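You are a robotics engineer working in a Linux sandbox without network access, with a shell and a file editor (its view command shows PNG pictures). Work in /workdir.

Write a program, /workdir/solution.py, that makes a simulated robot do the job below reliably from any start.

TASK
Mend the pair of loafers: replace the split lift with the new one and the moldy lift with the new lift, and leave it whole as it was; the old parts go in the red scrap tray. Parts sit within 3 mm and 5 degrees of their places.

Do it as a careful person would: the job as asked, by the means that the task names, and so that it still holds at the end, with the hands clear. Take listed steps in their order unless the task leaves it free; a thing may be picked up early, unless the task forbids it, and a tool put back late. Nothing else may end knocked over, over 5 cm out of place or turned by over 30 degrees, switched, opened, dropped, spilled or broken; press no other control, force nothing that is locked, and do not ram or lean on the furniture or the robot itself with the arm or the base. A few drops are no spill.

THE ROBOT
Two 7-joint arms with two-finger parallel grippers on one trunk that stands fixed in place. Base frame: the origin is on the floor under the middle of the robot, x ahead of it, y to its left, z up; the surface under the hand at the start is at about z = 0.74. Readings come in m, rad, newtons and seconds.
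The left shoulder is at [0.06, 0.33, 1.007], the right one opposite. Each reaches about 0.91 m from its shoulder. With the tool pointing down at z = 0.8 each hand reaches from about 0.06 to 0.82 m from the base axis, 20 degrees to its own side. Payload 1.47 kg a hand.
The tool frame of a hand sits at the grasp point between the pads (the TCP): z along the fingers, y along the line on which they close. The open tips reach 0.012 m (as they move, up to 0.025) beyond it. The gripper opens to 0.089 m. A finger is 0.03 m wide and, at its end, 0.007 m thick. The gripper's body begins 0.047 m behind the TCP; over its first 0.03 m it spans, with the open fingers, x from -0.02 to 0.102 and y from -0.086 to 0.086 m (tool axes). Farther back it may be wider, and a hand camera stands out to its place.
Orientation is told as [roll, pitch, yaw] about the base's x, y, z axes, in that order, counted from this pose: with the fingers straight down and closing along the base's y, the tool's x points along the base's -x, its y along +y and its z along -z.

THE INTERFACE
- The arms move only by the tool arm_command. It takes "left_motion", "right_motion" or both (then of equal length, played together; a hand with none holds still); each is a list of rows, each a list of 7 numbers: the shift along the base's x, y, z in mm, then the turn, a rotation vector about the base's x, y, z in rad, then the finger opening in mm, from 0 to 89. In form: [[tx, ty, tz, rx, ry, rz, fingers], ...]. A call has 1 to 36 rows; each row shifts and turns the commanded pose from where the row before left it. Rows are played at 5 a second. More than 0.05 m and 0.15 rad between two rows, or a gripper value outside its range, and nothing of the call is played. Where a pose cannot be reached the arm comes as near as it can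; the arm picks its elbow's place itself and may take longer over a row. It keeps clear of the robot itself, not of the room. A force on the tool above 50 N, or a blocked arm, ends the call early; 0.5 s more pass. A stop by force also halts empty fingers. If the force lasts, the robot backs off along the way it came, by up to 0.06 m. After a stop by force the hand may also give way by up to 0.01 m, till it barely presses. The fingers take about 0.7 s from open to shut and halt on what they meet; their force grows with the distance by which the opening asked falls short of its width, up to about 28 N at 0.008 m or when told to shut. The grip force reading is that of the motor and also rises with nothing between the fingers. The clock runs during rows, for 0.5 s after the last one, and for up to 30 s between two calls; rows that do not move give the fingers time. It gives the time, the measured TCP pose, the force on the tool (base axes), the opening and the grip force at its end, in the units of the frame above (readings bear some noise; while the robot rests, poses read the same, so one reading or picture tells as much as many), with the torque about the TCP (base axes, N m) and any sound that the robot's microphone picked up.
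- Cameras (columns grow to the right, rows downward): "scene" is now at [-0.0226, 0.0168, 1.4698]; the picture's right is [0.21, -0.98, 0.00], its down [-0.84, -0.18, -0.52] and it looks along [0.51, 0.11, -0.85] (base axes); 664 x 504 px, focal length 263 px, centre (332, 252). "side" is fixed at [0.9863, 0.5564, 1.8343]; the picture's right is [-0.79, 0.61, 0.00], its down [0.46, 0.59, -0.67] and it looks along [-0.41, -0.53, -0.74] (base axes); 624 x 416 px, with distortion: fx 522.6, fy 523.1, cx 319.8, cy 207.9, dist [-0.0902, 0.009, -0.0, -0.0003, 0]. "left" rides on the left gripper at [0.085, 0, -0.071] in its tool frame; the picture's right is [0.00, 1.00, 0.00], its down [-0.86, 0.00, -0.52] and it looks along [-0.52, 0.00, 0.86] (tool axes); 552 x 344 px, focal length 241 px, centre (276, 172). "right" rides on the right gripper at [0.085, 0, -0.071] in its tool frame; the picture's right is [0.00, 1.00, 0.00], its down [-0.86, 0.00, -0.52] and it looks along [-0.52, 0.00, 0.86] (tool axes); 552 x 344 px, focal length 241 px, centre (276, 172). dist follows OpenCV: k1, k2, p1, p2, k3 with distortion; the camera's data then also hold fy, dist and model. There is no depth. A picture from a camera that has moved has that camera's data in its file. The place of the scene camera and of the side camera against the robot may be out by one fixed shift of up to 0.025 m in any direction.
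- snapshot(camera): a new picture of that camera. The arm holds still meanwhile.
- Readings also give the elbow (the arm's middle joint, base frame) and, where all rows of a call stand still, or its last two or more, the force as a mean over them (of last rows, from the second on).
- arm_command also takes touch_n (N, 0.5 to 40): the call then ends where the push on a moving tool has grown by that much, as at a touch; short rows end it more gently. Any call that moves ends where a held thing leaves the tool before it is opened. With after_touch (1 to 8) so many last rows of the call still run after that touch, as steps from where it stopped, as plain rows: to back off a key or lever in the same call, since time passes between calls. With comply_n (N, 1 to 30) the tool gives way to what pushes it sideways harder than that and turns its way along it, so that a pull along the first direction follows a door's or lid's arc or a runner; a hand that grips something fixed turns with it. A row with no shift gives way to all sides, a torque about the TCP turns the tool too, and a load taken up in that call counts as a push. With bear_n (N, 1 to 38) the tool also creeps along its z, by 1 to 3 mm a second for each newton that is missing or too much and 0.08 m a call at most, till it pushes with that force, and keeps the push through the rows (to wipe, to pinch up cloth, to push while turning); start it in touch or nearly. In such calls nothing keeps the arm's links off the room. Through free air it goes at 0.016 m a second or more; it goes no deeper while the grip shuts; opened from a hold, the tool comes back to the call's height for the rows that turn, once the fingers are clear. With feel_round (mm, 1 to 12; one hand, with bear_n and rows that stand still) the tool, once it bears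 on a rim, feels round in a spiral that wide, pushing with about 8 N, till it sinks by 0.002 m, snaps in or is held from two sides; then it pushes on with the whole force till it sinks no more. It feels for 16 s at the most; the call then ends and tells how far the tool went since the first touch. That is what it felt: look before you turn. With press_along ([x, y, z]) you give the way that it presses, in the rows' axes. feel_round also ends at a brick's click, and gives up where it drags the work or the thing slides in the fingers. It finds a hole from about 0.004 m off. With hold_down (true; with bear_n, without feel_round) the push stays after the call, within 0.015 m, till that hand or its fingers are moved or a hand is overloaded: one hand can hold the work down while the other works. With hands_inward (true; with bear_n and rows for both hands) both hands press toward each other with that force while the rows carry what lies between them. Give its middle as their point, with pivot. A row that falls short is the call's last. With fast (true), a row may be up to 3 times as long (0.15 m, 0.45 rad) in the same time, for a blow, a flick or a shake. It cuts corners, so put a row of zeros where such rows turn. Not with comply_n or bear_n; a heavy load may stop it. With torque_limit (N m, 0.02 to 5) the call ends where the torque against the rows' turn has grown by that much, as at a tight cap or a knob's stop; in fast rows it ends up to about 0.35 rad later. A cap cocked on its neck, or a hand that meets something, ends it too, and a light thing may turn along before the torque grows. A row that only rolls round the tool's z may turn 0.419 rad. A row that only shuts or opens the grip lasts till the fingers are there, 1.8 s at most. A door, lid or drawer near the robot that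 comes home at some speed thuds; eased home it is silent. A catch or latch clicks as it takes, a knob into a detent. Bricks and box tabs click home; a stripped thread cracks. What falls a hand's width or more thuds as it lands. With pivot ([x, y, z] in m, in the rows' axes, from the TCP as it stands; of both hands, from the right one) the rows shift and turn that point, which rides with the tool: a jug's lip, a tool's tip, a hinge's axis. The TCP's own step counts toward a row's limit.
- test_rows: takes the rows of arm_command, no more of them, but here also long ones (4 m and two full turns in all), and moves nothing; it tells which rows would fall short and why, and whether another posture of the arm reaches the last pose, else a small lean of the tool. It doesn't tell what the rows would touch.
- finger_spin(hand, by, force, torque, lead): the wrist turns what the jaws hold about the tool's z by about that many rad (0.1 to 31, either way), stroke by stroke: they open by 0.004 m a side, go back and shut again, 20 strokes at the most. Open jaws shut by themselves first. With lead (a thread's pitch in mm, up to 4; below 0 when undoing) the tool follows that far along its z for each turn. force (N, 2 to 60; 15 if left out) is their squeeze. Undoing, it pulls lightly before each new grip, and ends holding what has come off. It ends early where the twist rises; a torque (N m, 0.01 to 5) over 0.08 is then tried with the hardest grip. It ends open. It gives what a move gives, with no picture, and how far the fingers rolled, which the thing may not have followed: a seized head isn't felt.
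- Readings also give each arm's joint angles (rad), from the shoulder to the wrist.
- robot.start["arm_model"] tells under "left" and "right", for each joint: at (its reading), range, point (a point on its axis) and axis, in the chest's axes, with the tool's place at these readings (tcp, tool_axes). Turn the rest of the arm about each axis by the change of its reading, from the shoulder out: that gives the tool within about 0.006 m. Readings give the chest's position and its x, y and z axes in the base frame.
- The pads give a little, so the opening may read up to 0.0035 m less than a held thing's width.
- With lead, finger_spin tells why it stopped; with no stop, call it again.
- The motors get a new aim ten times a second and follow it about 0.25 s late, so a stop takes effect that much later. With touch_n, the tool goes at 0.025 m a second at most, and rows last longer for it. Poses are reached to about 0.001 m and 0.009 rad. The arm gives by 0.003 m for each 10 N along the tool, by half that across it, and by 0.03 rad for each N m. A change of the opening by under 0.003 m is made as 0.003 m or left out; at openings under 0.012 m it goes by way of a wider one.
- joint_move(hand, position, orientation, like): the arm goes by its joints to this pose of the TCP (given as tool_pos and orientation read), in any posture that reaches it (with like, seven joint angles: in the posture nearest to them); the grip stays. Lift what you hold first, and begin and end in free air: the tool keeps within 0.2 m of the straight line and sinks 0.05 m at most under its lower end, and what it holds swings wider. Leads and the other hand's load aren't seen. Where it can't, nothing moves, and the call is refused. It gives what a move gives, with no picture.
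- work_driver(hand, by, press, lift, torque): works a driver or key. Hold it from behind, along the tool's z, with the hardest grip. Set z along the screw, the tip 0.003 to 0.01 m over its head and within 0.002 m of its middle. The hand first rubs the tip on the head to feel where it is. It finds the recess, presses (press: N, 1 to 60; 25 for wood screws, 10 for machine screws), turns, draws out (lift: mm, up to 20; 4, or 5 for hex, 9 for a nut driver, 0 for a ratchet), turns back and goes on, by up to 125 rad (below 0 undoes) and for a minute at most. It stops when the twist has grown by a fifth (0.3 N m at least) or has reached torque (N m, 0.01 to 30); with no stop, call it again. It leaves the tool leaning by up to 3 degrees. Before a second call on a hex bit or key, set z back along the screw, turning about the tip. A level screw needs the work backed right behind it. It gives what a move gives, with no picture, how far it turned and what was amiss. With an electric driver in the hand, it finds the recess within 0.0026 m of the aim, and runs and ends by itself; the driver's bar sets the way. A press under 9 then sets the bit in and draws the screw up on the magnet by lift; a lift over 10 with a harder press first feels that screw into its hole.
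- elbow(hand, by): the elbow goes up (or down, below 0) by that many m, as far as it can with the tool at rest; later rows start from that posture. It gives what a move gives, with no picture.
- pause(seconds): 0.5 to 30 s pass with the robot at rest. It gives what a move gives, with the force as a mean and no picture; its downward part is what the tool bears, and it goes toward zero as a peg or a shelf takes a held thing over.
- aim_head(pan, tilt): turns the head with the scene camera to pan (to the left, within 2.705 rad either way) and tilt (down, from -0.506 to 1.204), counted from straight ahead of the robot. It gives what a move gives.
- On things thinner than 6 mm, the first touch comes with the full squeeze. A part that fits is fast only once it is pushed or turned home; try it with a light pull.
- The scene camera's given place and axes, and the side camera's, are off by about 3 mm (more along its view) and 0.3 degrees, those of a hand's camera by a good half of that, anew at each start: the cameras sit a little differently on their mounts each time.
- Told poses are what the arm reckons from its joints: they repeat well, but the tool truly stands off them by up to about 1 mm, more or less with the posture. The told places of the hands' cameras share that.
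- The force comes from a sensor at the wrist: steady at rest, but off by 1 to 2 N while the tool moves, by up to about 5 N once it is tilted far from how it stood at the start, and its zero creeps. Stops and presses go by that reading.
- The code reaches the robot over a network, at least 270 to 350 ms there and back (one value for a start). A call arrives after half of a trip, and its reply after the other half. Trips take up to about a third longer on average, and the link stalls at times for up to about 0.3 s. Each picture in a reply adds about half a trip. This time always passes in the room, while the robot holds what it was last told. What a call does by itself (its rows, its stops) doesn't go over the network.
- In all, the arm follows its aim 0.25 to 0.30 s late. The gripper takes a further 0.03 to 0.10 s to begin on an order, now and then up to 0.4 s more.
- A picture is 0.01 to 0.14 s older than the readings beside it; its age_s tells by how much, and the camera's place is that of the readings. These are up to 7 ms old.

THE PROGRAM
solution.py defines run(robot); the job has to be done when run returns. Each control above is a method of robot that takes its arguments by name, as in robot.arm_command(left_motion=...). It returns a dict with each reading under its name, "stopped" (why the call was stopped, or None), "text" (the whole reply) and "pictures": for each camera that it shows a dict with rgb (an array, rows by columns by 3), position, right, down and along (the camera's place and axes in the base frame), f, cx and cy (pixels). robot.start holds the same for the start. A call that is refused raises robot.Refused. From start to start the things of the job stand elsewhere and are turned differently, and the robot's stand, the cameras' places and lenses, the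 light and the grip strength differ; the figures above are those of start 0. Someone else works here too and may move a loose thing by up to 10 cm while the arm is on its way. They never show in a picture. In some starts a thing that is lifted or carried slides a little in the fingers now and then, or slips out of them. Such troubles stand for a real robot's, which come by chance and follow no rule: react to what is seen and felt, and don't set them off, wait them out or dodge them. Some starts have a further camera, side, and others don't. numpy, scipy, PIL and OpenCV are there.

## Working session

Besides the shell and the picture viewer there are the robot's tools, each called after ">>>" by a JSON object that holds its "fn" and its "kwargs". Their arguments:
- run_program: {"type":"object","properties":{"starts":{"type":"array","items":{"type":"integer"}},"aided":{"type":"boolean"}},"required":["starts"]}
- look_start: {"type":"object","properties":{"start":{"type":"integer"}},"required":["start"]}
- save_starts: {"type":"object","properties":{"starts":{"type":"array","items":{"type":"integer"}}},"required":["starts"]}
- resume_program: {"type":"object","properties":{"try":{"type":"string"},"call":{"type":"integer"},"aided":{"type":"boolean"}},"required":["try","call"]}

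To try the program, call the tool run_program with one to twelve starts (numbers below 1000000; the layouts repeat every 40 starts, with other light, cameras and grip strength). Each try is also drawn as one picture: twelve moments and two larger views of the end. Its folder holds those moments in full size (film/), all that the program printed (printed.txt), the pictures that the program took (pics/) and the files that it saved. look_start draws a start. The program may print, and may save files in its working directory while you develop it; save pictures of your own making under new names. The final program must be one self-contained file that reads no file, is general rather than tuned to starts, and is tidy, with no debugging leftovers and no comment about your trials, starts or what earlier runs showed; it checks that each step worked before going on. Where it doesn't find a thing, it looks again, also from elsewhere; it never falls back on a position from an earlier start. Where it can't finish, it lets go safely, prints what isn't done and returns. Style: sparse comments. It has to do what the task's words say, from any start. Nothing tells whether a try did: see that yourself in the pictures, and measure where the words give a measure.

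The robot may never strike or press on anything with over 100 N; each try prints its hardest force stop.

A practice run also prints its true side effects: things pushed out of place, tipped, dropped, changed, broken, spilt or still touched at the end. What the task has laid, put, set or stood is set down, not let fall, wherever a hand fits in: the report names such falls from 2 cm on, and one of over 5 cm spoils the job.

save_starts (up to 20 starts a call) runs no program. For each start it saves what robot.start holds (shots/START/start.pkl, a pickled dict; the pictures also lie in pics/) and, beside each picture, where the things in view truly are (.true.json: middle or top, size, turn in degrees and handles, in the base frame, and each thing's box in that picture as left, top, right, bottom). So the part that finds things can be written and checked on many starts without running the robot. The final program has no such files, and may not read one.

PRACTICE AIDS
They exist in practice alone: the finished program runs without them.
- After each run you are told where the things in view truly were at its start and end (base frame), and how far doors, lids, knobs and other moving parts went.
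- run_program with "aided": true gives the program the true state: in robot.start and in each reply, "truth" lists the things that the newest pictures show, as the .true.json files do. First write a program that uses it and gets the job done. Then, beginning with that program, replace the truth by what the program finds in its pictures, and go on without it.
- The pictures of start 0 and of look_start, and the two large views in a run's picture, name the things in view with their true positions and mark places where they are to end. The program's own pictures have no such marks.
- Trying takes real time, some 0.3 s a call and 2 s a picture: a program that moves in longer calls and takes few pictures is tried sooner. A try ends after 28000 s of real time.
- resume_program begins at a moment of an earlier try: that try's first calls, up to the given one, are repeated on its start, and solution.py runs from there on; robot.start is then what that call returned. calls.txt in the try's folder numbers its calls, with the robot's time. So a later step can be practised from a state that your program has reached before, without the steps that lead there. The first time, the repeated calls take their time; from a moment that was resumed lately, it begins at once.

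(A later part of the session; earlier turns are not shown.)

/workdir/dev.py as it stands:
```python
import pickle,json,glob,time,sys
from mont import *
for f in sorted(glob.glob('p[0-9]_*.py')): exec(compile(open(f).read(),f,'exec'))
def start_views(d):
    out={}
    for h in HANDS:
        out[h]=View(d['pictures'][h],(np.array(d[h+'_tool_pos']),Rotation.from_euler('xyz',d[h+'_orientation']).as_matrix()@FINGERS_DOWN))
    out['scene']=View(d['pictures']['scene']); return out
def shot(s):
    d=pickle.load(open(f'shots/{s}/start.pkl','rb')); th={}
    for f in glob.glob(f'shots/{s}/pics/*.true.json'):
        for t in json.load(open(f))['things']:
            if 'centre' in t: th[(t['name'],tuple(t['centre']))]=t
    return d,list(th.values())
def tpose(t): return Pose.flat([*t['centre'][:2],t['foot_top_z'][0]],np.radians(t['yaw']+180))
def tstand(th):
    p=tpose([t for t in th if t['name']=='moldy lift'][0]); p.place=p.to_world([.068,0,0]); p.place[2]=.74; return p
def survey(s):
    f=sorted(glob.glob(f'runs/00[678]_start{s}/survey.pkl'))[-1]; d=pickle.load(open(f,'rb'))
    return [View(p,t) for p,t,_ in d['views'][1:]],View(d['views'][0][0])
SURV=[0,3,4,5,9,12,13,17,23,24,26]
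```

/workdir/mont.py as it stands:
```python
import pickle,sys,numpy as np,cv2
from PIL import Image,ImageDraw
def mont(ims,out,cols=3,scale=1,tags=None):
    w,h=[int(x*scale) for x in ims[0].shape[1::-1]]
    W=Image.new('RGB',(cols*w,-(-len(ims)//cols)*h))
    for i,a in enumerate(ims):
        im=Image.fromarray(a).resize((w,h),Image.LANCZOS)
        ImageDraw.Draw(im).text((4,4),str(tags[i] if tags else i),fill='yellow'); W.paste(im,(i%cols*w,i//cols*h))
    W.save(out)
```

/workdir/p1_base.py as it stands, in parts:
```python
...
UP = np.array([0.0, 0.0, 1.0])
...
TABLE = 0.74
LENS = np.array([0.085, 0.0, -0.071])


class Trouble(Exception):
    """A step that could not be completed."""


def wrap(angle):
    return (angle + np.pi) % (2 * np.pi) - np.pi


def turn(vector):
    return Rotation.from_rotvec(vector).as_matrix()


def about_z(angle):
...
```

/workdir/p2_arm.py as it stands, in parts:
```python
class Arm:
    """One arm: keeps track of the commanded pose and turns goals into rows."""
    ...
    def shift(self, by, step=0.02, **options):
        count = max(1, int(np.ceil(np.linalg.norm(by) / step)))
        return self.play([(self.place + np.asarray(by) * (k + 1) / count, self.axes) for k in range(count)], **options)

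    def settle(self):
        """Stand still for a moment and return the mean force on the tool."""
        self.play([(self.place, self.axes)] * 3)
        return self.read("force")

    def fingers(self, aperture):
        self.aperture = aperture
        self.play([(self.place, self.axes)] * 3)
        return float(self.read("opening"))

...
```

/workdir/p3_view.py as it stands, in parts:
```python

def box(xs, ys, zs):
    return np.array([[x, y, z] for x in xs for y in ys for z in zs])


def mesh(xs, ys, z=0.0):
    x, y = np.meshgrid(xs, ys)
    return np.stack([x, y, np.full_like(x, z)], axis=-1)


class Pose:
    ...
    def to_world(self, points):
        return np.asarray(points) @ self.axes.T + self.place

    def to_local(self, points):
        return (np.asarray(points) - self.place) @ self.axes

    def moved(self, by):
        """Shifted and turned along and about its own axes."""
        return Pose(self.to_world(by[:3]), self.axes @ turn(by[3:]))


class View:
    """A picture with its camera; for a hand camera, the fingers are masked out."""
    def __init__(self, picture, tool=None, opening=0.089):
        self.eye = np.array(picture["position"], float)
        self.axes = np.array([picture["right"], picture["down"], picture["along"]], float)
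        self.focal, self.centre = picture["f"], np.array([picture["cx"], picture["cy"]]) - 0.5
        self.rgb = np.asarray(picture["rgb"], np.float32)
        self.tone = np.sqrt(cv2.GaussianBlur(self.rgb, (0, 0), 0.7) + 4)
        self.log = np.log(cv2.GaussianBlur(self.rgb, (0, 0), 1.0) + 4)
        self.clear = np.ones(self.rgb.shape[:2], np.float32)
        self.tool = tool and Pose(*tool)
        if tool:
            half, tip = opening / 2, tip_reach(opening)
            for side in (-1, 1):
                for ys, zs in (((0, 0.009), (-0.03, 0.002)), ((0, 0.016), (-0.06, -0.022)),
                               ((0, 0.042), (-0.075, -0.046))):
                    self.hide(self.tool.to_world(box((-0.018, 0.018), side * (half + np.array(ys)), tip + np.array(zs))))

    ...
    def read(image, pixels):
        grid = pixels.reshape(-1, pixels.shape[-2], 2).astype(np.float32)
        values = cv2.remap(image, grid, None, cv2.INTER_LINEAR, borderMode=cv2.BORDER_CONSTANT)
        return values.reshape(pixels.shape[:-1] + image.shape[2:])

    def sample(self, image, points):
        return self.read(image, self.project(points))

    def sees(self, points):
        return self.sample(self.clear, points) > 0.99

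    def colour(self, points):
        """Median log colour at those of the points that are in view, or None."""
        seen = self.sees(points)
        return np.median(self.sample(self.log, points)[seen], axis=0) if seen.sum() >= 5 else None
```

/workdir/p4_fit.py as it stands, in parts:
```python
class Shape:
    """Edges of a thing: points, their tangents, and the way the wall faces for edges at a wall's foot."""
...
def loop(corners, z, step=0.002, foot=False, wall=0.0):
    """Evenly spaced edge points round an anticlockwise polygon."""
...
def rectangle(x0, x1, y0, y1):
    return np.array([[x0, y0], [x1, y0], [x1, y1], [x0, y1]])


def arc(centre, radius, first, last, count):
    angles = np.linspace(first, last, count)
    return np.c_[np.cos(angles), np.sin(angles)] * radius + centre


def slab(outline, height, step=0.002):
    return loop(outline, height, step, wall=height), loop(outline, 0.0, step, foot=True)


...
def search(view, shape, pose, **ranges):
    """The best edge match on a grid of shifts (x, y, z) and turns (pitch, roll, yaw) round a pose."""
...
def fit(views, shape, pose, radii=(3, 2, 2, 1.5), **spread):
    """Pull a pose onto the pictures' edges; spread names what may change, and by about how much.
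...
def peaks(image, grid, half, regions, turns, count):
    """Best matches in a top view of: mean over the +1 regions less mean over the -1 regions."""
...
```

```bash
cd /workdir && cat runs/010_start0/printed.txt | head -30; tail -22 runs/010_start0/calls.txt | cut -c1-260; cat > t.py <<'E'
from dev import *
log=pickle.load(open('runs/010_start0/log.pkl','rb'))
print([(i,l[0]) for i,l in enumerate(log)])
ix=[18,19,20,21,22,23,27,28,29,33,34,38]
mont([np.asarray(log[i][1]['rgb']) for i in ix],'v/a.png',3,tags=[f'{i} {log[i][0]}' for i in ix])
E
python t.py
```

```text
down None [ 0.3911 -0.0375  0.8808] [0.1 0.3 0.2] [-0.05  0.01  0.  ] 0.066 None 15.7
grip None [ 0.3919 -0.0375  0.8812] [ 2.7 -0.2  0.7] [-0.02 -0.02  0.  ] 0.0521 None 17.4
pull None [ 0.3909 -0.0371  0.9107] [-0.1  0.1 -0.4] [-0.02 -0.03 -0.01] 0.0521 pop 20.1
put stopped in row 3 (left hand): the force on the tool changed by as much [0.4792 0.1228 0.7648] [-0.3  0.2  0.5] [ 0.01  0.   -0.01] 0.0521 None 28.2
   above seat 9.999999999998899e-05
settled None [0.4792 0.1228 0.7648] [0.  0.1 0.1] [-0.01  0.    0.  ] 0.0521 None 29.6
down None [ 0.3916 -0.0378  0.872 ] [0.1 0.3 0.3] [-0.05  0.    0.  ] 0.0655 None 42.0
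grip None [ 0.3916 -0.0378  0.8723] [0.1 0.3 0.9] [-0.05 -0.03  0.01] 0.0521 None 43.8
pull None [ 0.3913 -0.0381  0.9023] [-0.1  0.1 -0.4] [-0.01 -0.03 -0.01] 0.0521 None 46.5
put stopped in row 3 (left hand): the force on the tool changed by as much [0.5642 0.1226 0.7652] [0.  0.2 0.3] [-0.03  0.    0.  ] 0.0521 None 54.8
   above seat 0.0004999999999999449
settled None [0.5643 0.1225 0.7652] [-0.2  0.   0. ] [-0.02 -0.02  0.  ] 0.0521 None 56.3
down None [ 0.3912 -0.0373  0.8623] [0.  0.3 0. ] [-0.05  0.   -0.01] 0.0655 None 68.5
grip None [ 0.3916 -0.0373  0.8625] [1.9 0.2 0.7] [-0.03 -0.06  0.02] 0.0521 None 70.2
pull None [ 0.3906 -0.0374  0.8932] [ 0.1  0.  -0.2] [-0.01  0.01 -0.01] 0.0521 None 72.8
put stopped in row 3 (left hand): the force on the tool changed by as much [0.3697 0.1203 0.7683] [-0.1  0.1 -0.2] [-0.01 -0.04  0.  ] 0.0521 None 80.8
   above seat -0.00039999999999995595
settled None [0.3698 0.1202 0.7683] [ 0.   0.1 -0.1] [-0.03 -0.01 -0.01] 0.0521 None 82.5
down None [0.6398 0.0627 0.7651] [-0.2  0.1  0. ] [-0.02 -0.04  0.  ] 0.0655 None 97.3
grip None [0.6397 0.0628 0.7649] [-0.3  0.2  0.3] [-0.04 -0.04  0.  ] 0.0521 None 99.0
pull None [0.6393 0.0628 0.7946] [ 0.2  0.1 -0.6] [-0.02  0.02  0.  ] 0.0521 None 101.5
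put stopped in row 9 (left hand): the force on the tool changed by as much [ 0.3916 -0.0386  0.8628] [ 1.2 -2.9 -0.1] [-0.08 -0.06  0.02] 0.0521 None 113.3
   above seat 0.00010000000000010001
settled None [ 0.3916 -0.0386  0.8628] [ 1.4 -2.9 -0.1] [-0.08 -0.04  0.01] 0.0521 None 114.8
down None [0.5646 0.1226 0.7649] [0.  0.  0.2] [-0.01 -0.02 -0.01] 0.0655 None 127.1
grip None [0.5642 0.1229 0.7645] [-0.4  0.   0.5] [ 0.   -0.06 -0.02] 0.0521 None 128.8
pull None [0.5646 0.1225 0.795 ] [ 0.   0.  -0.3] [ 0.    0.   -0.01] 0.0521 None 131.4
put None [ 0.3919 -0.0378  0.8715] [-1.1  1.4  4.4] [0.   0.08 0.  ] 0.0521 None 140.4
   above seat -0.00019999999999997797
settled None [ 0.3921 -0.0378  0.8715] [-0.8  1.3  4.1] [ 0.12 -0.01  0.  ] 0.0521 None 141.9
104 158.1 s arm_command
105 158.4 s snapshot
106 160.4 s arm_command
107 162.8 s arm_command
108 164.1 s arm_command
109 164.4 s snapshot
110 166.6 s arm_command
111 168.1 s arm_command
112 168.5 s snapshot
113 170.5 s arm_command
114 172.0 s arm_command
115 172.4 s snapshot
116 174.4 s arm_command
117 175.9 s arm_command
118 176.3 s snapshot
119 178.2 s arm_command
120 179.8 s arm_command
121 180.2 s snapshot
122 182.0 s arm_command
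123 183.3 s arm_command
124 183.6 s snapshot
125 185.1 s arm_command
[(0, 'above'), (1, 'held'), (2, 'lifted'), (3, 'before'), (4, 'set'), (5, 'released'), (6, 'above'), (7, 'held'), (8, 'lifted'), (9, 'before'), (10, 'set'), (11, 'released'), (12, 'above'), (13, 'held'), (14, 'lifted'), (15, 'before'), (16, 'set'), (17, 'released'), (18, 'above'), (19, 'held'), (20, 'lifted'), (21, 'before'), (22, 'set'), (23, 'released'), (24, 'above'), (25, 'held'), (26, 'lifted'), (27, 'before'), (28, 'set'), (29, 'released'), (30, 'above'), (31, 'held'), (32, 'lifted'), (33, 'before'), (34, 'set'), (35, 'press'), (36, 'press'), (37, 'press'), (38, 'released')]
```

View /workdir/v/a.png

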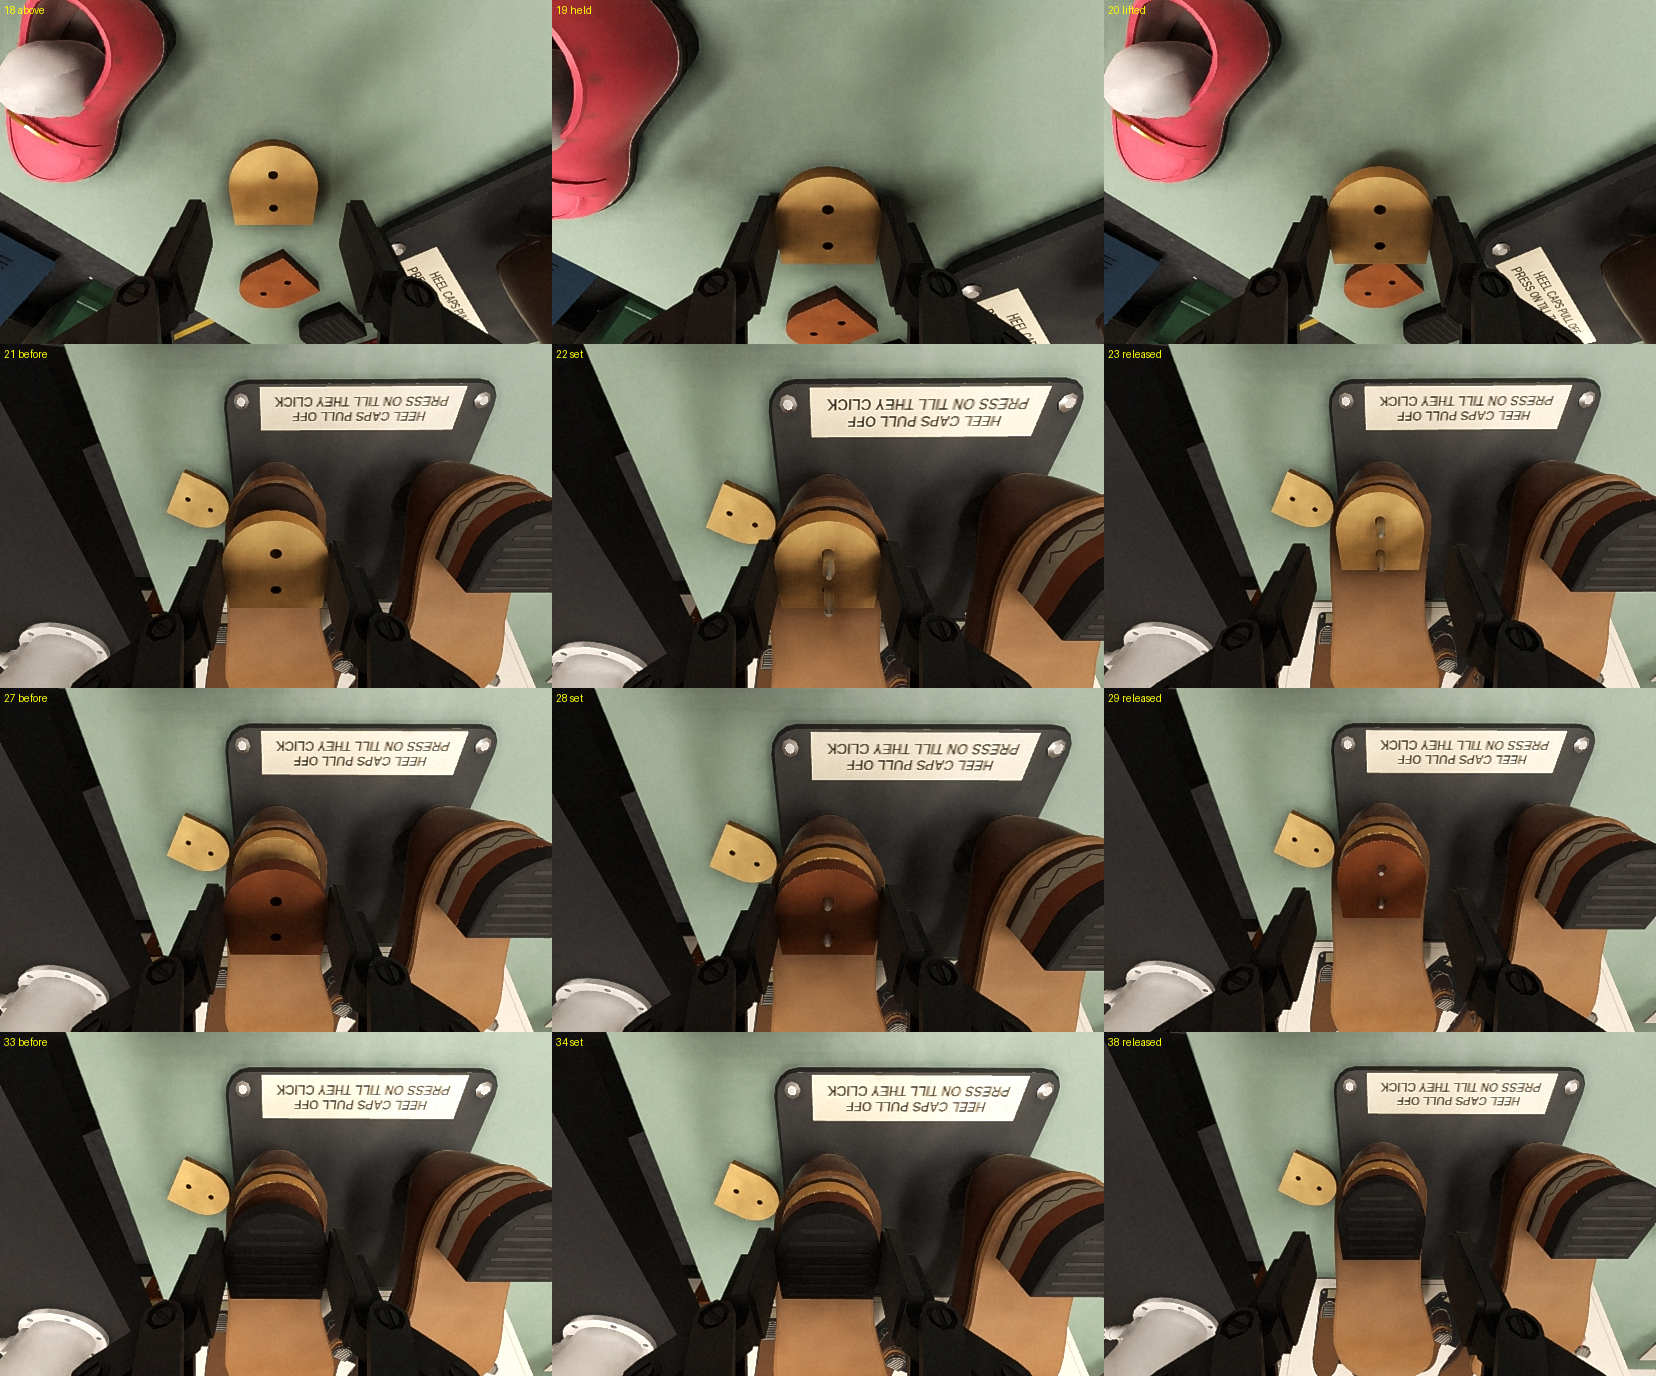

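```bash
cd /workdir && cp e.py e_full.py && cat > e.py <<'E'
def run(robot):
    A=Arm(robot,'left'); A.aperture=.04
    def say(tag,st=None):
        print(tag,st and st[:200],np.round(A.read('tool_pos'),4),np.round(A.read('force'),1),np.round(A.read('torque'),2),A.read('opening'),A.state.get('heard'),A.state['clock'])
    for f in (16,20,25,30,36):
        say(f'press {f}',A.shift([0,0,-.014],step=.002,touch_n=f))
        if A.state.get('heard'): print(A.state['text']); break
    A.settle(); say('s')
    A.fingers(.066); A.shift([0,0,.03])
E
cat p1_base.py p2_arm.py p3_view.py p4_fit.py e.py > solution.py
```

```text
(no output)
```

>>> {"fn": "resume_program", "kwargs": {"try": "010_start0", "call": 112, "aided": true}}

```text
start 0: the program ran to its end; ended at 178 s after 5 calls; force stops 0; side effects: none; picture: runs/011_start0/film.png
truly, at the start (base frame, m): new lift middle [0.641, 0.063, 0.744], turned 53.0 degrees; brown lift middle [0.528, -0.038, 0.851], turned -180.0 degrees; new lift middle [0.316, -0.071, 0.744], turned 59.0 degrees; brown lift middle [0.392, -0.038, 0.851], turned -180.0 degrees; black heel cap middle [0.528, -0.038, 0.861], turned -180.0 degrees; black heel cap middle [0.392, -0.038, 0.861], turned -180.0 degrees; split lift middle [0.528, -0.038, 0.842], turned -180.0 degrees; moldy lift middle [0.392, -0.038, 0.842], turned -180.0 degrees; red scrap tray top [0.35, 0.12, 0.744], turned -180.0 degrees; red scrap tray middle [0.35, 0.12, 0.752], turned -180.0 degrees; leaflet middle [0.482, -0.318, 0.873], turned 180.0 degrees
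truly, at the end (base frame, m): new lift middle [0.392, -0.037, 0.842], turned 180.0 degrees; brown lift middle [0.528, -0.038, 0.851], turned -180.0 degrees; new lift middle [0.316, -0.071, 0.744], turned 59.0 degrees; brown lift middle [0.392, -0.038, 0.851], turned -180.0 degrees; black heel cap middle [0.528, -0.038, 0.861], turned -180.0 degrees; black heel cap middle [0.392, -0.038, 0.861], turned -180.0 degrees; split lift middle [0.528, -0.038, 0.842], turned -180.0 degrees; moldy lift middle [0.37, 0.12, 0.748], turned -180.0 degrees; red scrap tray top [0.35, 0.12, 0.744], turned -180.0 degrees; red scrap tray middle [0.35, 0.12, 0.752], turned -180.0 degrees; leaflet middle [0.482, -0.318, 0.873], turned 180.0 degrees; medium post middle [0.745, -0.025, 0.778], turned -180.0 degrees; sign mast middle [0.765, -0.1, 0.834], turned 0.0 degrees; pink baby loafer middle [0.736, 0.105, 0.765], turned -176.0 degrees; short post middle [0.8, -0.025, 0.768], turned -180.0 degrees
press 16 stopped in row 6 (left hand): the force on the tool changed by as much as was asked; the commanded pose now lies on the row's line, as far along as the tool got [ 0.392  -0.0377  0.882 ] [-0.1  0.6  0.8] [-0.02  0.04  0.  ] 0.0521 None 170.7
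press 20 stopped in row 7 (left hand): the force on the tool changed by as much as was asked; the commanded pose now lies on the row's line, as far along as the tool got [ 0.3922 -0.0374  0.8808] [-0.4  0.6 -1.5] [0.02 0.04 0.05] 0.0521 snap 173.1
clock: 173.1
left_tool_pos: [0.3922, -0.0374, 0.8808]
left_orientation: [0.002, -0.002, -1.567]
left_force: [-0.4, 0.6, -1.5]
left_torque: [0.02, 0.04, 0.05]
left_opening: 0.0521
left_finger_force: 28.2
left_joint angles: [0.881, 0.183, -0.047, 2.077, 0.012, 0.88, 2.402]
left_elbow: [0.1292, 0.2499, 1.2852]
right_tool_pos: [0.6139, -0.158, 1.4841]
right_orientation: [-0.002, 1.04, -2.839]
right_force: [0.2, 0.1, 0.2]
right_torque: [-0.06, 0.07, -0.01]
right_opening: 0.0888
right_finger_force: 0.0
right_joint angles: [0.323, 0.105, -0.026, 0.894, 0.009, 1.103, -0.003]
right_elbow: [0.1389, -0.3049, 1.2931]
left joints allow a turn about the tool's z of: [5.585, -0.698]
chest position: [0.0, 0.0001, 1.007]
chest axes: [[1.0, 0.0, 0.0], [0.0, 1.0, 0.0], [0.0, 0.0, 1.0]]
head pan, tilt: [0.209, 1.025]
heard: snap
stopped in row 7 (left hand): the force on the tool changed by as much as was asked; the commanded pose now lies on the row's line, as far along as the tool got
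s None [ 0.3922 -0.0374  0.8808] [ 2.4  0.2 -3.2] [0.03 0.05 0.01] 0.0521 None 174.6
```

```bash
cd /workdir
cat > t.py <<'E'
from dev import *
acc={}
g=mesh(np.arange(-.14,.14,.0005),np.arange(-.26,.10,.0005))
out=[]
for z in (.008,.013,.098,.112):
    ims=[]
    for s in SURV:
        try: vs,sc=survey(s)
        except Exception as e: continue
        S=tstand(shot(s)[1])
        for v in vs:
            P=S.to_world(g+[0,0,z]); im=v.sample(v.rgb,P); im[~v.sees(P)]=np.nan; ims.append(im)
    m=np.nan_to_num(np.nanmedian(ims,axis=0)).astype(np.uint8).copy()
    for x in np.arange(-.12,.13,.02): cv2.line(m,(int(round((x+.14)/.0005)),0),(int(round((x+.14)/.0005)),10),(0,255,255))
    for y in np.arange(-.24,.1,.02):
        r=int(round((y+.26)/.0005)); cv2.line(m,(0,r),(10,r),(0,255,255)); cv2.putText(m,f'{y:.2f}',(12,r+4),0,.35,(0,255,255))
    out.append(m); np.save(f'v/top{z}.npy',m)
mont(out,'v/a.png',4,.8,tags=['.008','.013','.098','.112'])
print([ (t['name'],t.get('centre')) for f in glob.glob('shots/0/pics/*.true.json') for t in json.load(open(f))['things'] if 'centre' not in t][:5])
print([list(json.load(open(f)).keys()) for f in glob.glob('shots/0/pics/*.true.json')][:1])
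print(sorted({(t['name'],t['centre'][2]) for s in range(28) for t in shot(s)[1]}))
E
python t.py 2>&1 | grep -v Warn
```

```text
[('red scrap tray', None), ('red scrap tray', None), ('red scrap tray', None), ('red scrap tray', None)]
[['time_s', 'things']]
[('black heel cap', 0.861), ('brown lift', 0.851), ('leaflet', 0.873), ('medium post', 0.778), ('moldy lift', 0.842), ('new lift', 0.744), ('red scrap tray', 0.752), ('sign mast', 0.834), ('split lift', 0.842)]
```

View /workdir/v/a.png

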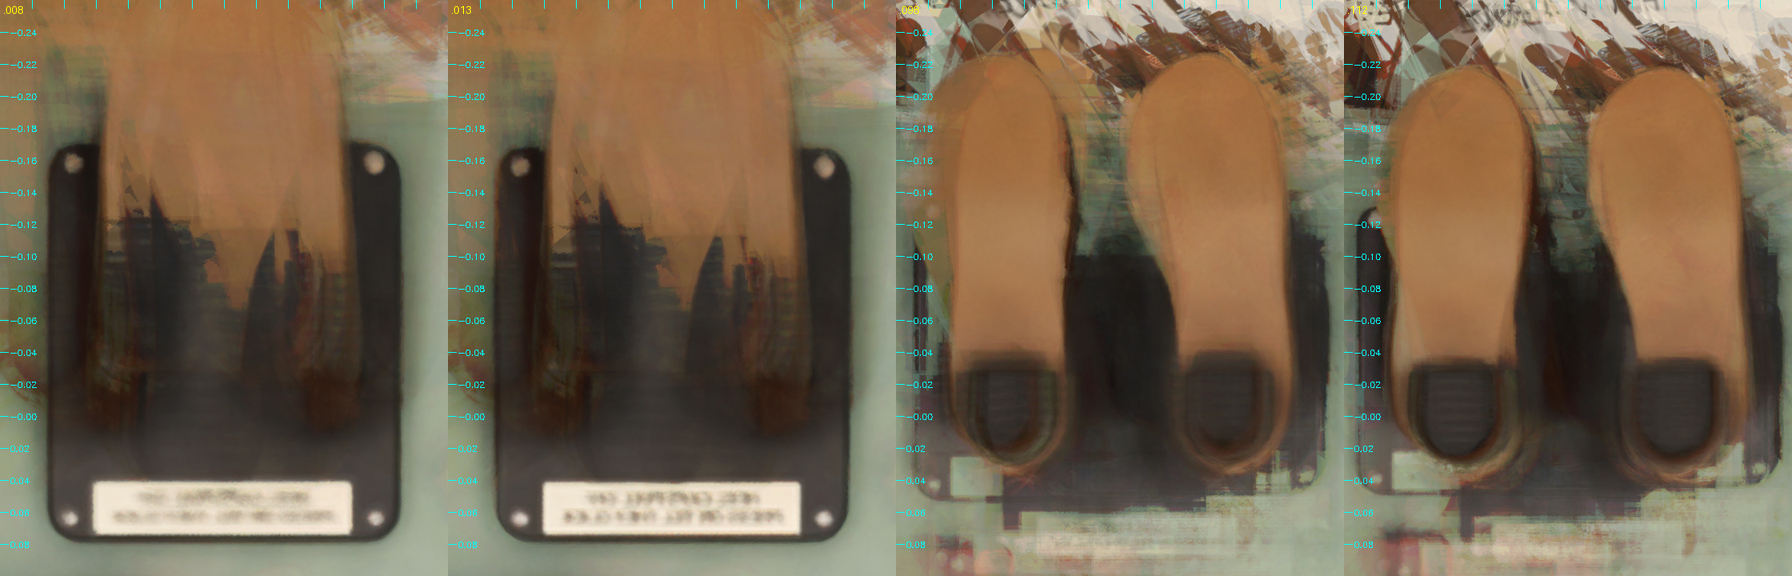

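```bash
cd /workdir && cat > t.py <<'E'
from dev import *
def feat(c): return np.array([c.mean(),c[0]-c[2],c[1]-(c[0]+c[2])/2])
ring=mesh(np.arange(-.19,.24,.01),np.arange(-.12,.21,.01)).reshape(-1,3); ring=ring[(abs(ring[:,0])>.125)|(ring[:,1]>.09)]
inner=mesh(np.arange(-.018,.019,.004),np.arange(-.02,.019,.004)).reshape(-1,3); inner=inner[abs(inner[:,0])>.005]
np.set_printoptions(precision=2,suppress=True)
R={}
for s in range(28):
    d,th=shot(s); S=tstand(th); vs=start_views(d)
    views=[(k,v) for k,v in vs.items()]
    if s in SURV:
        try: views+= [('sv',v) for v in survey(s)[0]]
        except: pass
    for k,v in views:
        ref=v.colour(S.to_world(ring))
        if ref is None or v.sees(S.to_world(ring)).mean()<.5: continue
        R.setdefault('ref '+k,[]).append(feat(ref))
        if k=='scene': continue
        for t in th:
            if t['name'] in('new lift','black heel cap','red scrap tray'):
                P=tpose(t).to_world(inner+[0,0,.009 if 'tray' not in t['name'] else .004])
                if v.sees(P).all(): R.setdefault(t['name'],[]).append(feat(v.colour(P)-ref))
        for n,P in (('sole',inner+[.068,-.1,.105]),('label',inner*[3,.5,1]+[0,.058,.011]),('plate',inner*[.7,.7,1]+[0,.02,.011])):
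            P=S.to_world(P)
            if v.sees(P).all(): R.setdefault(n,[]).append(feat(v.colour(P)-ref))
for k,a in R.items(): print(k,len(a),*np.percentile(a,[3,20,50,80,97],axis=0))
log=pickle.load(open('runs/010_start0/log.pkl','rb'))
for i,(tag,p,t,o,tr) in enumerate(log):
    if tag not in('above','lifted','released'): continue
    v=View(p,t,o); S=tstand(shot(0)[1]); ref=v.colour(S.to_world(ring))
    c=min([x for x in tr if 'centre' in x],key=lambda x:np.linalg.norm(np.array(x['centre'])-t[0]))
    print(i,tag,c['name'],feat(ref),feat(v.colour(tpose(c).to_world(inner+[0,0,.009]))-ref))
E
python t.py 2>&1 | grep -v Warn
```

```text
ref left 28 [ 4.86 -0.03  0.07] [4.97 0.05 0.09] [5.04 0.1  0.1 ] [5.09 0.14 0.11] [5.13 0.3  0.13]
new lift 174 [-0.7   0.12 -0.06] [0.06 0.32 0.01] [0.14 0.44 0.03] [0.17 0.52 0.06] [0.32 0.58 0.13]
black heel cap 129 [-1.37 -0.35 -0.12] [-1.2 -0.1 -0.1] [-1.04  0.01 -0.08] [-0.92  0.08 -0.06] [-0.78  0.13  0.02]
red scrap tray 98 [-0.66  0.62 -0.63] [-0.53  0.76 -0.55] [-0.37  0.88 -0.49] [-0.27  1.09 -0.41] [-0.1   1.23 -0.36]
sole 66 [-0.39  0.13 -0.1 ] [-0.28  0.48 -0.08] [-0.24  0.54 -0.05] [-0.18  0.59 -0.01] [-0.02  0.65  0.06]
label 103 [-0.54 -0.22 -0.09] [ 0.12 -0.08 -0.08] [ 0.2   0.03 -0.06] [ 0.25  0.07 -0.04] [0.3  0.11 0.03]
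plate 104 [-1.4  -0.25 -0.11] [-1.06 -0.07 -0.1 ] [-0.97 -0.01 -0.07] [-0.84  0.06 -0.05] [-0.68  0.27  0.04]
ref right 28 [ 4.68  0.07 -0.02] [4.74 0.13 0.01] [4.86 0.23 0.05] [4.96 0.36 0.1 ] [5.18 0.47 0.11]
ref scene 28 [4.77 0.03 0.06] [4.85 0.08 0.08] [4.93 0.12 0.1 ] [5.02 0.18 0.12] [5.14 0.31 0.14]
ref sv 64 [ 4.87 -0.07  0.03] [5.02 0.06 0.07] [5.1  0.1  0.09] [5.19 0.18 0.1 ] [5.25 0.71 0.12]
0 above black heel cap [4.88 0.15 0.16] [-1.72  0.13 -0.14]
2 lifted black heel cap [4.94 0.16 0.16] [-2.06  0.18 -0.15]
5 released black heel cap [ 4.91  0.4  -0.  ] [-1.68 -0.13  0.01]
6 above brown lift [4.97 0.16 0.16] [-1.16  1.22 -0.19]
8 lifted brown lift [4.9  0.18 0.17] [-1.58  1.27 -0.16]
11 released brown lift [4.89 0.16 0.11] [-1.09  1.24 -0.14]
12 above moldy lift [4.9  0.2  0.18] [-0.71  0.28  0.16]
14 lifted moldy lift [4.91 0.2  0.18] [-1.08  0.31  0.14]
17 released red scrap tray [ 4.36  0.97 -0.19] [-0.3  -0.08  0.35]
18 above new lift [4.93 0.2  0.11] [-0.3   0.83  0.05]
20 lifted new lift [4.88 0.2  0.1 ] [-0.61  0.84  0.04]
23 released new lift [4.89 0.2  0.17] [-0.29  0.79 -0.02]
24 above brown lift [4.94 0.12 0.13] [-1.13  1.29 -0.16]
26 lifted brown lift [4.8  0.12 0.13] [-1.44  1.29 -0.13]
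29 released brown lift [4.95 0.16 0.16] [-1.21  1.23 -0.19]
30 above black heel cap [4.89 0.18 0.1 ] [-1.75  0.11 -0.08]
32 lifted black heel cap [4.83 0.28 0.04] [-2.08  0.08 -0.03]
38 released black heel cap [4.97 0.14 0.15] [-1.7   0.13 -0.15]
```

```bash
cd /workdir && python - <<'E'
s=open('p3_view.py').read()
s=s.replace('''        self.log = np.log(cv2.GaussianBlur(self.rgb, (0, 0), 1.0) + 4)
''','''        self.tint = np.log(cv2.GaussianBlur(self.rgb, (0, 0), 1.0) + 4) @ TINT.T
''')
s=s.replace('''        """Median log colour at those of the points that are in view, or None."""
        seen = self.sees(points)
        return np.median(self.sample(self.log, points)[seen], axis=0) if seen.sum() >= 5 else None
''','''        """Median tint at those of the points that are in view; not a number if too few are."""
        seen = self.sees(points)
        return np.median(self.sample(self.tint, points)[seen], axis=0) if seen.sum() >= 5 else np.full(3, np.nan)

    def shows(self, kind):
        """Where the picture has that kind's colour; the tint must have been set against the bench top's."""
        return (matches(self.tint, kind) * self.clear).astype(np.float32)
''')
s=s.replace('''

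def box(xs''','''

def matches(tint, kind):
    low, high = np.array(COLOURS[kind]).T
    return np.all((tint > low) & (tint < high), axis=-1)


def box(xs''',1)
open('p3_view.py','w').write(s)
s=open('p1_base.py').read()
s=s.replace('''LENS = np.array([0.085, 0.0, -0.071])
''','''LENS = np.array([0.085, 0.0, -0.071])

# A tint is lightness, warmth and greenness of the log colour; the ranges are counted from the bench top's tint.
TINT = np.array([[1 / 3, 1 / 3, 1 / 3], [1.133, 0.133, -0.867], [-0.5, 1.0, -0.5]], np.float32)
COLOURS = {
    "bench": ((-0.9, 0.2), (-0.25, 0.15), (-0.04, 0.12)),
    "dark": ((-4.0, -0.7), (-2.0, 0.0), (-0.25, 0.1)),
    "tray": ((-1.6, 0.2), (0.25, 2.0), (-1.5, -0.28)),
    "heel cap": ((-4.0, -0.65), (-2.0, -0.1), (-0.25, 0.06)),
    "brown lift": ((-2.0, -0.2), (0.3, 1.5), (-0.33, -0.05)),
    "new lift": ((-0.8, 0.5), (0.17, 1.1), (-0.08, 0.18)),
    "moldy lift": ((-1.5, -0.1), (-0.4, 0.4), (0.06, 0.5)),
    "split lift": ((-1.6, -0.15), (-0.4, 0.3), (-0.2, 0.0)),
}
''')
open('p1_base.py','w').write(s)
E
cat > p5_find.py <<'E'


# Parts: origin under the middle, +y towards the round end. Stand: origin on the bench between the heels, +y rearward.
OUTLINE = np.r_[[[-0.026, -0.028], [0.026, -0.028]], arc([0, 0.002], 0.026, 0, np.pi, 33)]
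HOLES = ([0.0, 0.010], [0.0, -0.014])
LIFT, CAP = 0.009, 0.010
HEELS = (-0.068, 0.068)
SEAT = 0.098
PLATE = rectangle(-0.11, 0.11, -0.17, 0.078)
LABEL = rectangle(-0.08, 0.08, 0.041, 0.074)
PLATE_TOP = 0.011
SHOE = np.array([[0.03, 0.03], [0.027, -0.05], [0.016, -0.12], [0.016, -0.2], [0.045, -0.228], [0.085, -0.228],
                 [0.112, -0.19], [0.114, -0.12], [0.106, -0.05], [0.105, 0.02], [0.09, 0.043], [0.048, 0.043]])
TRAY = rectangle(-0.075, 0.075, -0.045, 0.045)
TRAY_FLOOR, TRAY_RIM = 0.004, 0.024

FACE = mesh([-0.018, -0.012, -0.007, 0.007, 0.012, 0.018], np.linspace(-0.022, 0.016, 8)).reshape(-1, 3)
AROUND_STAND = np.array([p for p in mesh(np.arange(-0.19, 0.24, 0.01), np.arange(-0.12, 0.21, 0.01)).reshape(-1, 3)
                         if abs(p[0]) > 0.125 or p[1] > 0.09])
STAND_SHAPE = Shape(loop(LABEL, PLATE_TOP, 0.004), *(loop(OUTLINE + [x, 0], SEAT + 2 * LIFT + CAP, 0.004) for x in HEELS))
TRAY_SHAPE = Shape(loop(TRAY, TRAY_RIM, 0.004, wall=TRAY_RIM), loop(TRAY, 0.0, 0.004, foot=True))
LIFT_SHAPE = Shape(*slab(OUTLINE, LIFT), *(loop(arc(hole, 0.003, 0, 2 * np.pi, 17)[:-1], LIFT) for hole in HOLES))
CAP_SHAPE = Shape(*slab(OUTLINE, CAP))


def thickness(kind):
    return CAP if kind == "heel cap" else LIFT


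def shape_of(kind):
    return CAP_SHAPE if kind == "heel cap" else LIFT_SHAPE


def grid_round(centre, half, res, z):
    steps = np.arange(-half, half + res / 2, res)
    return mesh(centre[0] + steps, centre[1] + steps, z)


def find_stand(view):
    """The stand, told by its light label on a dark plate with two soles and two black caps beyond it."""
    grid = grid_round(view.eye, 0.5, 0.004, TABLE + PLATE_TOP)
    lightness = view.sample(view.tint, grid)[..., 0]
    seen = view.sees(grid)
    lightness[~seen] = np.median(lightness[seen])
    middle = LABEL.mean(axis=0)
    regions = (rectangle(-0.108, 0.108, 0.02, 0.078) - middle, -1), (LABEL - middle, 1)
    for _, label in peaks(lightness, grid, 0.12, regions, np.arange(0, 2 * np.pi, np.pi / 36), 6):
        for half_turn in (0, np.pi):
            pose = label.moved([0, 0, -PLATE_TOP, 0, 0, half_turn]).moved([0, -middle[1], 0, 0, 0, 0])
            pose = search(view, STAND_SHAPE, pose, x=np.linspace(-0.006, 0.006, 5), y=np.linspace(-0.009, 0.009, 7),
                          yaw=np.linspace(-0.06, 0.06, 5))
            pose, support = fit([view], STAND_SHAPE, pose, x=0.01, y=0.01, yaw=0.1)
            paper = view.colour(pose.to_world(FACE * [3.5, 0.7, 1] + [0, 0.06, PLATE_TOP]))
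            caps, soles = (np.array([view.colour(pose.to_world(FACE + [x, y, z])) for x in HEELS]) - paper
                           for y, z in ((0, SEAT + 2 * LIFT + CAP), (-0.07, SEAT)))
            if support > 0.35 and np.all(caps[:, 0] < -0.6) and np.all((soles - caps)[:, 1] > 0.35):
                return pose
    return None


def find_tray(view):
    """The red tray and how well its edges matched, or None."""
    grid = grid_round(view.eye, 0.4, 0.003, TABLE + TRAY_RIM / 2)
    red = view.sample(view.shows("tray"), grid)
    regions = (TRAY * [1.2, 1.33], -1), (TRAY, 1)
    found = []
    for score, pose in peaks(red, grid, 0.11, regions, np.arange(0, np.pi, np.pi / 30), 2):
        steps = np.linspace(-0.012, 0.012, 13)
        pose = search(view, TRAY_SHAPE, pose.moved([0, 0, -TRAY_RIM / 2, 0, 0, 0]), x=steps, y=steps, yaw=steps[::2] * 8)
        pose, support = fit([view], TRAY_SHAPE, pose, x=0.01, y=0.01, yaw=0.1)
        if score > 0.35 and support > 0.4:
            found.append((score * support * view.sees(pose.to_world(TRAY_SHAPE.points)).mean(), pose))
    return max(found, key=lambda item: item[0], default=None)


def refine(view, kind, pose):
    """Fit a part that lies flat near a pose. Returns the pose and a quality from 0 to 1."""
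    shape = shape_of(kind)
    steps = np.linspace(-0.004, 0.004, 7)
    pose = search(view, shape, pose, x=steps, y=steps, yaw=steps * 45)
    pose, support = fit([view], shape, pose, x=0.005, y=0.005, yaw=0.1)
    in_view = view.sees(pose.to_world(shape.points)).mean()
    return pose, support * in_view * np.mean(view.sample(view.shows(kind), pose.to_world(FACE + thickness(kind) * UP)))


def find_parts(view, kind, centre, half, level=TABLE):
    """Parts of that kind that lie flat at a level within a square, as (quality, pose), best first."""
    grid = grid_round(centre, half + 0.05, 0.002, level + thickness(kind))
    top = view.sample(view.shows(kind), grid)
    found = []
    for score, pose in peaks(top, grid, 0.05, ((OUTLINE * 1.3, -1), (OUTLINE, 1)), np.arange(0, 2 * np.pi, np.pi / 12), 5):
        if score > 0.35:
            pose.place[2] = level
            pose, quality = refine(view, kind, pose)
            found.append((quality, pose))
    return sorted((item for item in found if item[0] > 0.1), key=lambda item: -item[0])
E
cat > t.py <<'E'
from dev import *
np.set_printoptions(precision=1,suppress=True)
t0=time.time()
for s in range(28):
    d,th=shot(s); S=tstand(th); vs=start_views(d)
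    views=[(k,v) for k,v in vs.items()]
    if s in SURV:
        try: views+= [(str(i),v) for i,v in enumerate(survey(s)[0])]
        except: pass
    o=f'{s:2d}'
    for k,v in views:
        p=find_stand(v)
        o+=f' {k[0]}:'+('-' if p is None else f'({1000*S.to_local(p.place)[0]:.0f},{1000*S.to_local(p.place)[1]:.0f},{np.degrees(wrap(p.yaw-S.yaw)):.1f})')
    print(o)
print(time.time()-t0)
E
python t.py 2>&1 | grep -v Warn
```

```text
 0 l:- r:- s:- 0:- 1:- 2:- 3:- 4:- 5:-
 1 l:- r:- s:-
 2 l:- r:- s:-
 3 l:- r:- s:- 0:- 1:- 2:- 3:- 4:- 5:-
 4 l:- r:- s:- 0:- 1:- 2:- 3:- 4:- 5:-
 5 l:- r:- s:- 0:- 1:- 2:- 3:- 4:- 5:-
 6 l:- r:- s:-
 7 l:- r:- s:-
 8 l:- r:- s:-
 9 l:- r:- s:- 0:- 1:- 2:- 3:- 4:- 5:-
10 l:- r:- s:-
11 l:- r:- s:-
12 l:- r:- s:- 0:- 1:- 2:- 3:- 4:- 5:-
13 l:- r:- s:- 0:- 1:- 2:- 3:- 4:- 5:-
14 l:- r:- s:-
15 l:- r:- s:-
16 l:- r:- s:-
17 l:- r:- s:- 0:- 1:- 2:- 3:- 4:- 5:-
18 l:- r:- s:-
19 l:- r:- s:-
20 l:- r:- s:-
21 l:- r:- s:-
22 l:- r:- s:-
23 l:- r:- s:- 0:- 1:- 2:- 3:- 4:- 5:-
24 l:- r:- s:- 0:- 1:- 2:- 3:- 4:- 5:-
25 l:- r:- s:-
26 l:- r:- s:- 0:- 1:- 2:- 3:- 4:- 5:-
27 l:- r:- s:-
31.96229839324951
```

```bash
cd /workdir && cat > t.py <<'E'
from dev import *
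np.set_printoptions(precision=3,suppress=True)
d,th=shot(0); S=tstand(th); view=start_views(d)['left']
grid = grid_round(view.eye, 0.5, 0.004, TABLE + PLATE_TOP)
print(view.tint.dtype, view.tint.flags['C_CONTIGUOUS'])
lightness = view.sample(view.tint, grid)[..., 0]
seen = view.sees(grid)
lightness[~seen] = np.median(lightness[seen])
middle = LABEL.mean(axis=0)
regions = (rectangle(-0.108, 0.108, 0.02, 0.078) - middle, -1), (LABEL - middle, 1)
for sc, label in peaks(lightness, grid, 0.12, regions, np.arange(0, 2 * np.pi, np.pi / 36), 6): print(sc,S.to_local(label.place),label.yaw)
print(fit([view],STAND_SHAPE,S,x=.01,y=.01,yaw=.1))
mont([view.rgb.astype(np.uint8),np.repeat(np.clip((lightness-3)*90,0,255).astype(np.uint8)[...,None],3,2)],'v/a.png',2)
E
python t.py 2>&1 | grep -v Warn
```

```text
float32 True
3.9252102 [ 0.241 -0.31   0.011] 0.0
3.5032268 [ 0.305 -0.246  0.011] 1.5707963267948966
3.126834 [-0.599 -0.31   0.011] 0.0
3.126834 [-0.663  0.594  0.011] -1.5707963267948968
3.126834 [-0.599  0.658  0.011] 3.141592653589793
3.126834 [-0.663 -0.246  0.011] -1.5707963267948968
(<dev.Pose object at 0x7fdf1bf49b00>, np.float32(0.9078752))
```

View /workdir/v/a.png

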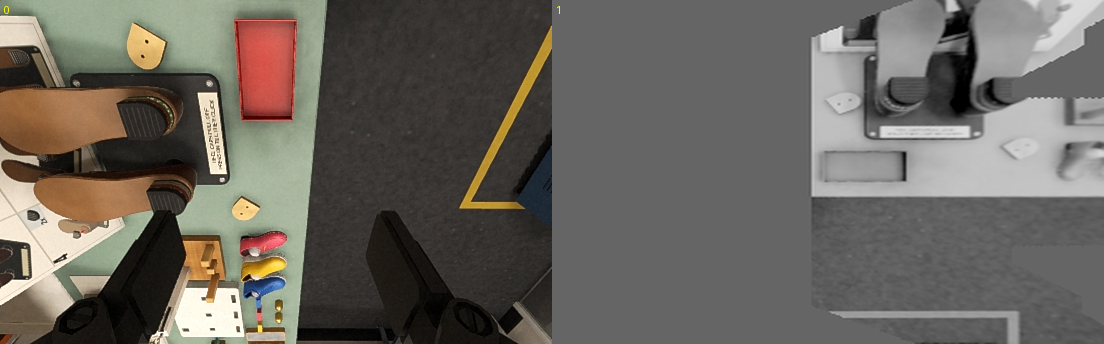

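```bash
cd /workdir && python - <<'E'
s=open('p5_find.py').read()
s=s.replace('''    lightness = view.sample(view.tint, grid)[..., 0]
    seen = view.sees(grid)
    lightness[~seen] = np.median(lightness[seen])
''','''    lightness = (view.sample(view.tint, grid)[..., 0] - np.median(view.tint[..., 0])) * view.sees(grid)
''')
open('p5_find.py','w').write(s)
E
cat > t.py <<'E'
from dev import *
np.set_printoptions(precision=1,suppress=True)
t0=time.time()
for s in range(28):
    d,th=shot(s); S=tstand(th); vs=start_views(d)
    views=[(k,v) for k,v in vs.items()]
    if s in SURV:
        try: views+= [(str(i),v) for i,v in enumerate(survey(s)[0])]
        except: pass
    o=f'{s:2d}'
    for k,v in views:
        p=find_stand(v)
        o+=f' {k[0]}:'+('-' if p is None else f'({1000*S.to_local(p.place)[0]:.0f},{1000*S.to_local(p.place)[1]:.0f},{np.degrees(wrap(p.yaw-S.yaw)):.1f})')
    print(o)
print(time.time()-t0)
E
python t.py 2>&1 | grep -v Warn
```

```text
 0 l:(-4,0,-0.1) r:- s:- 0:- 1:- 2:- 3:- 4:- 5:-
 1 l:- r:- s:-
 2 l:(-3,1,-0.6) r:- s:-
 3 l:- r:- s:- 0:- 1:- 2:(1,2,0.0) 3:- 4:- 5:-
 4 l:- r:(-1,-1,-0.4) s:- 0:- 1:- 2:- 3:- 4:- 5:-
 5 l:(-1,0,-0.1) r:(-2,-2,-0.3) s:- 0:- 1:- 2:- 3:- 4:- 5:(1,-0,-0.1)
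 6 l:(-0,2,0.0) r:(-73,167,0.2) s:-
 7 l:(-1,-0,-0.1) r:- s:-
 8 l:- r:- s:-
 9 l:(1,-4,-0.1) r:- s:- 0:- 1:- 2:(0,1,0.2) 3:- 4:- 5:-
10 l:(2,1,-0.1) r:- s:-
11 l:(-3,0,0.3) r:- s:-
12 l:(3,-4,0.2) r:- s:- 0:- 1:- 2:(0,-2,0.4) 3:(1,-2,0.0) 4:- 5:-
13 l:(-0,-1,-0.1) r:- s:- 0:- 1:(-3,-2,-0.3) 2:(-1,-2,0.1) 3:- 4:- 5:(-1,-1,-0.0)
14 l:(0,-1,-0.1) r:- s:-
15 l:- r:- s:(-160,-71,89.9)
16 l:- r:- s:-
17 l:(0,0,0.0) r:- s:(-165,-50,89.9) 0:- 1:- 2:(0,2,0.1) 3:- 4:- 5:-
18 l:(-1,2,0.2) r:- s:-
19 l:- r:- s:-
20 l:(1,-1,0.2) r:(-127,165,0.9) s:-
21 l:- r:- s:-
22 l:(-0,1,-0.5) r:- s:-
23 l:(-0,1,0.0) r:- s:- 0:- 1:- 2:(-1,3,0.1) 3:- 4:- 5:-
24 l:(-2,-0,-0.4) r:- s:- 0:- 1:- 2:- 3:- 4:- 5:-
25 l:(-4,-1,0.0) r:(-1,-0,-0.0) s:-
26 l:- r:- s:- 0:- 1:(-0,1,0.1) 2:(0,0,0.0) 3:- 4:- 5:(0,-0,0.3)
27 l:(-1,0,-0.0) r:(18,-0,0.7) s:(-166,-116,90.0)
37.79468560218811
```

```bash
cd /workdir && cat > t.py <<'E'
from dev import *
np.set_printoptions(precision=2,suppress=True)
ims=[]
for s in (1,3,8,15,16,19,21,26,27):
    d,th=shot(s); S=tstand(th); view=start_views(d)['left' if s!=27 else 'right']
    pose,support=fit([view],STAND_SHAPE,S,x=.01,y=.01,yaw=.1)
    paper = view.colour(pose.to_world(FACE * [3.5, 0.7, 1] + [0, 0.06, PLATE_TOP]))
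    caps, soles = (np.array([view.colour(pose.to_world(FACE + [x, y, z])) for x in HEELS]) - paper for y, z in ((0, SEAT + 2 * LIFT + CAP), (-0.07, SEAT)))
    print(s,round(float(support),2),caps[:,0],(soles-caps)[:,1]); ims.append(view.rgb.astype(np.uint8))
mont(ims,'v/a.png',3,.8)
E
python t.py 2>&1 | grep -v Warn
```

```text
1 0.78 [-1.51 -1.4 ] [ nan 0.87]
3 0.89 [-1.47   nan] [0.85  nan]
8 0.68 [-1.46   nan] [0.81  nan]
15 0.85 [-1.47   nan] [0.86  nan]
16 0.81 [-1.38   nan] [0.82  nan]
19 0.74 [-1.55   nan] [0.89  nan]
21 0.62 [-1.47   nan] [0.88  nan]
26 0.93 [-1.32   nan] [0.76  nan]
27 0.77 [-0.54 -0.48] [0.91 0.89]
```

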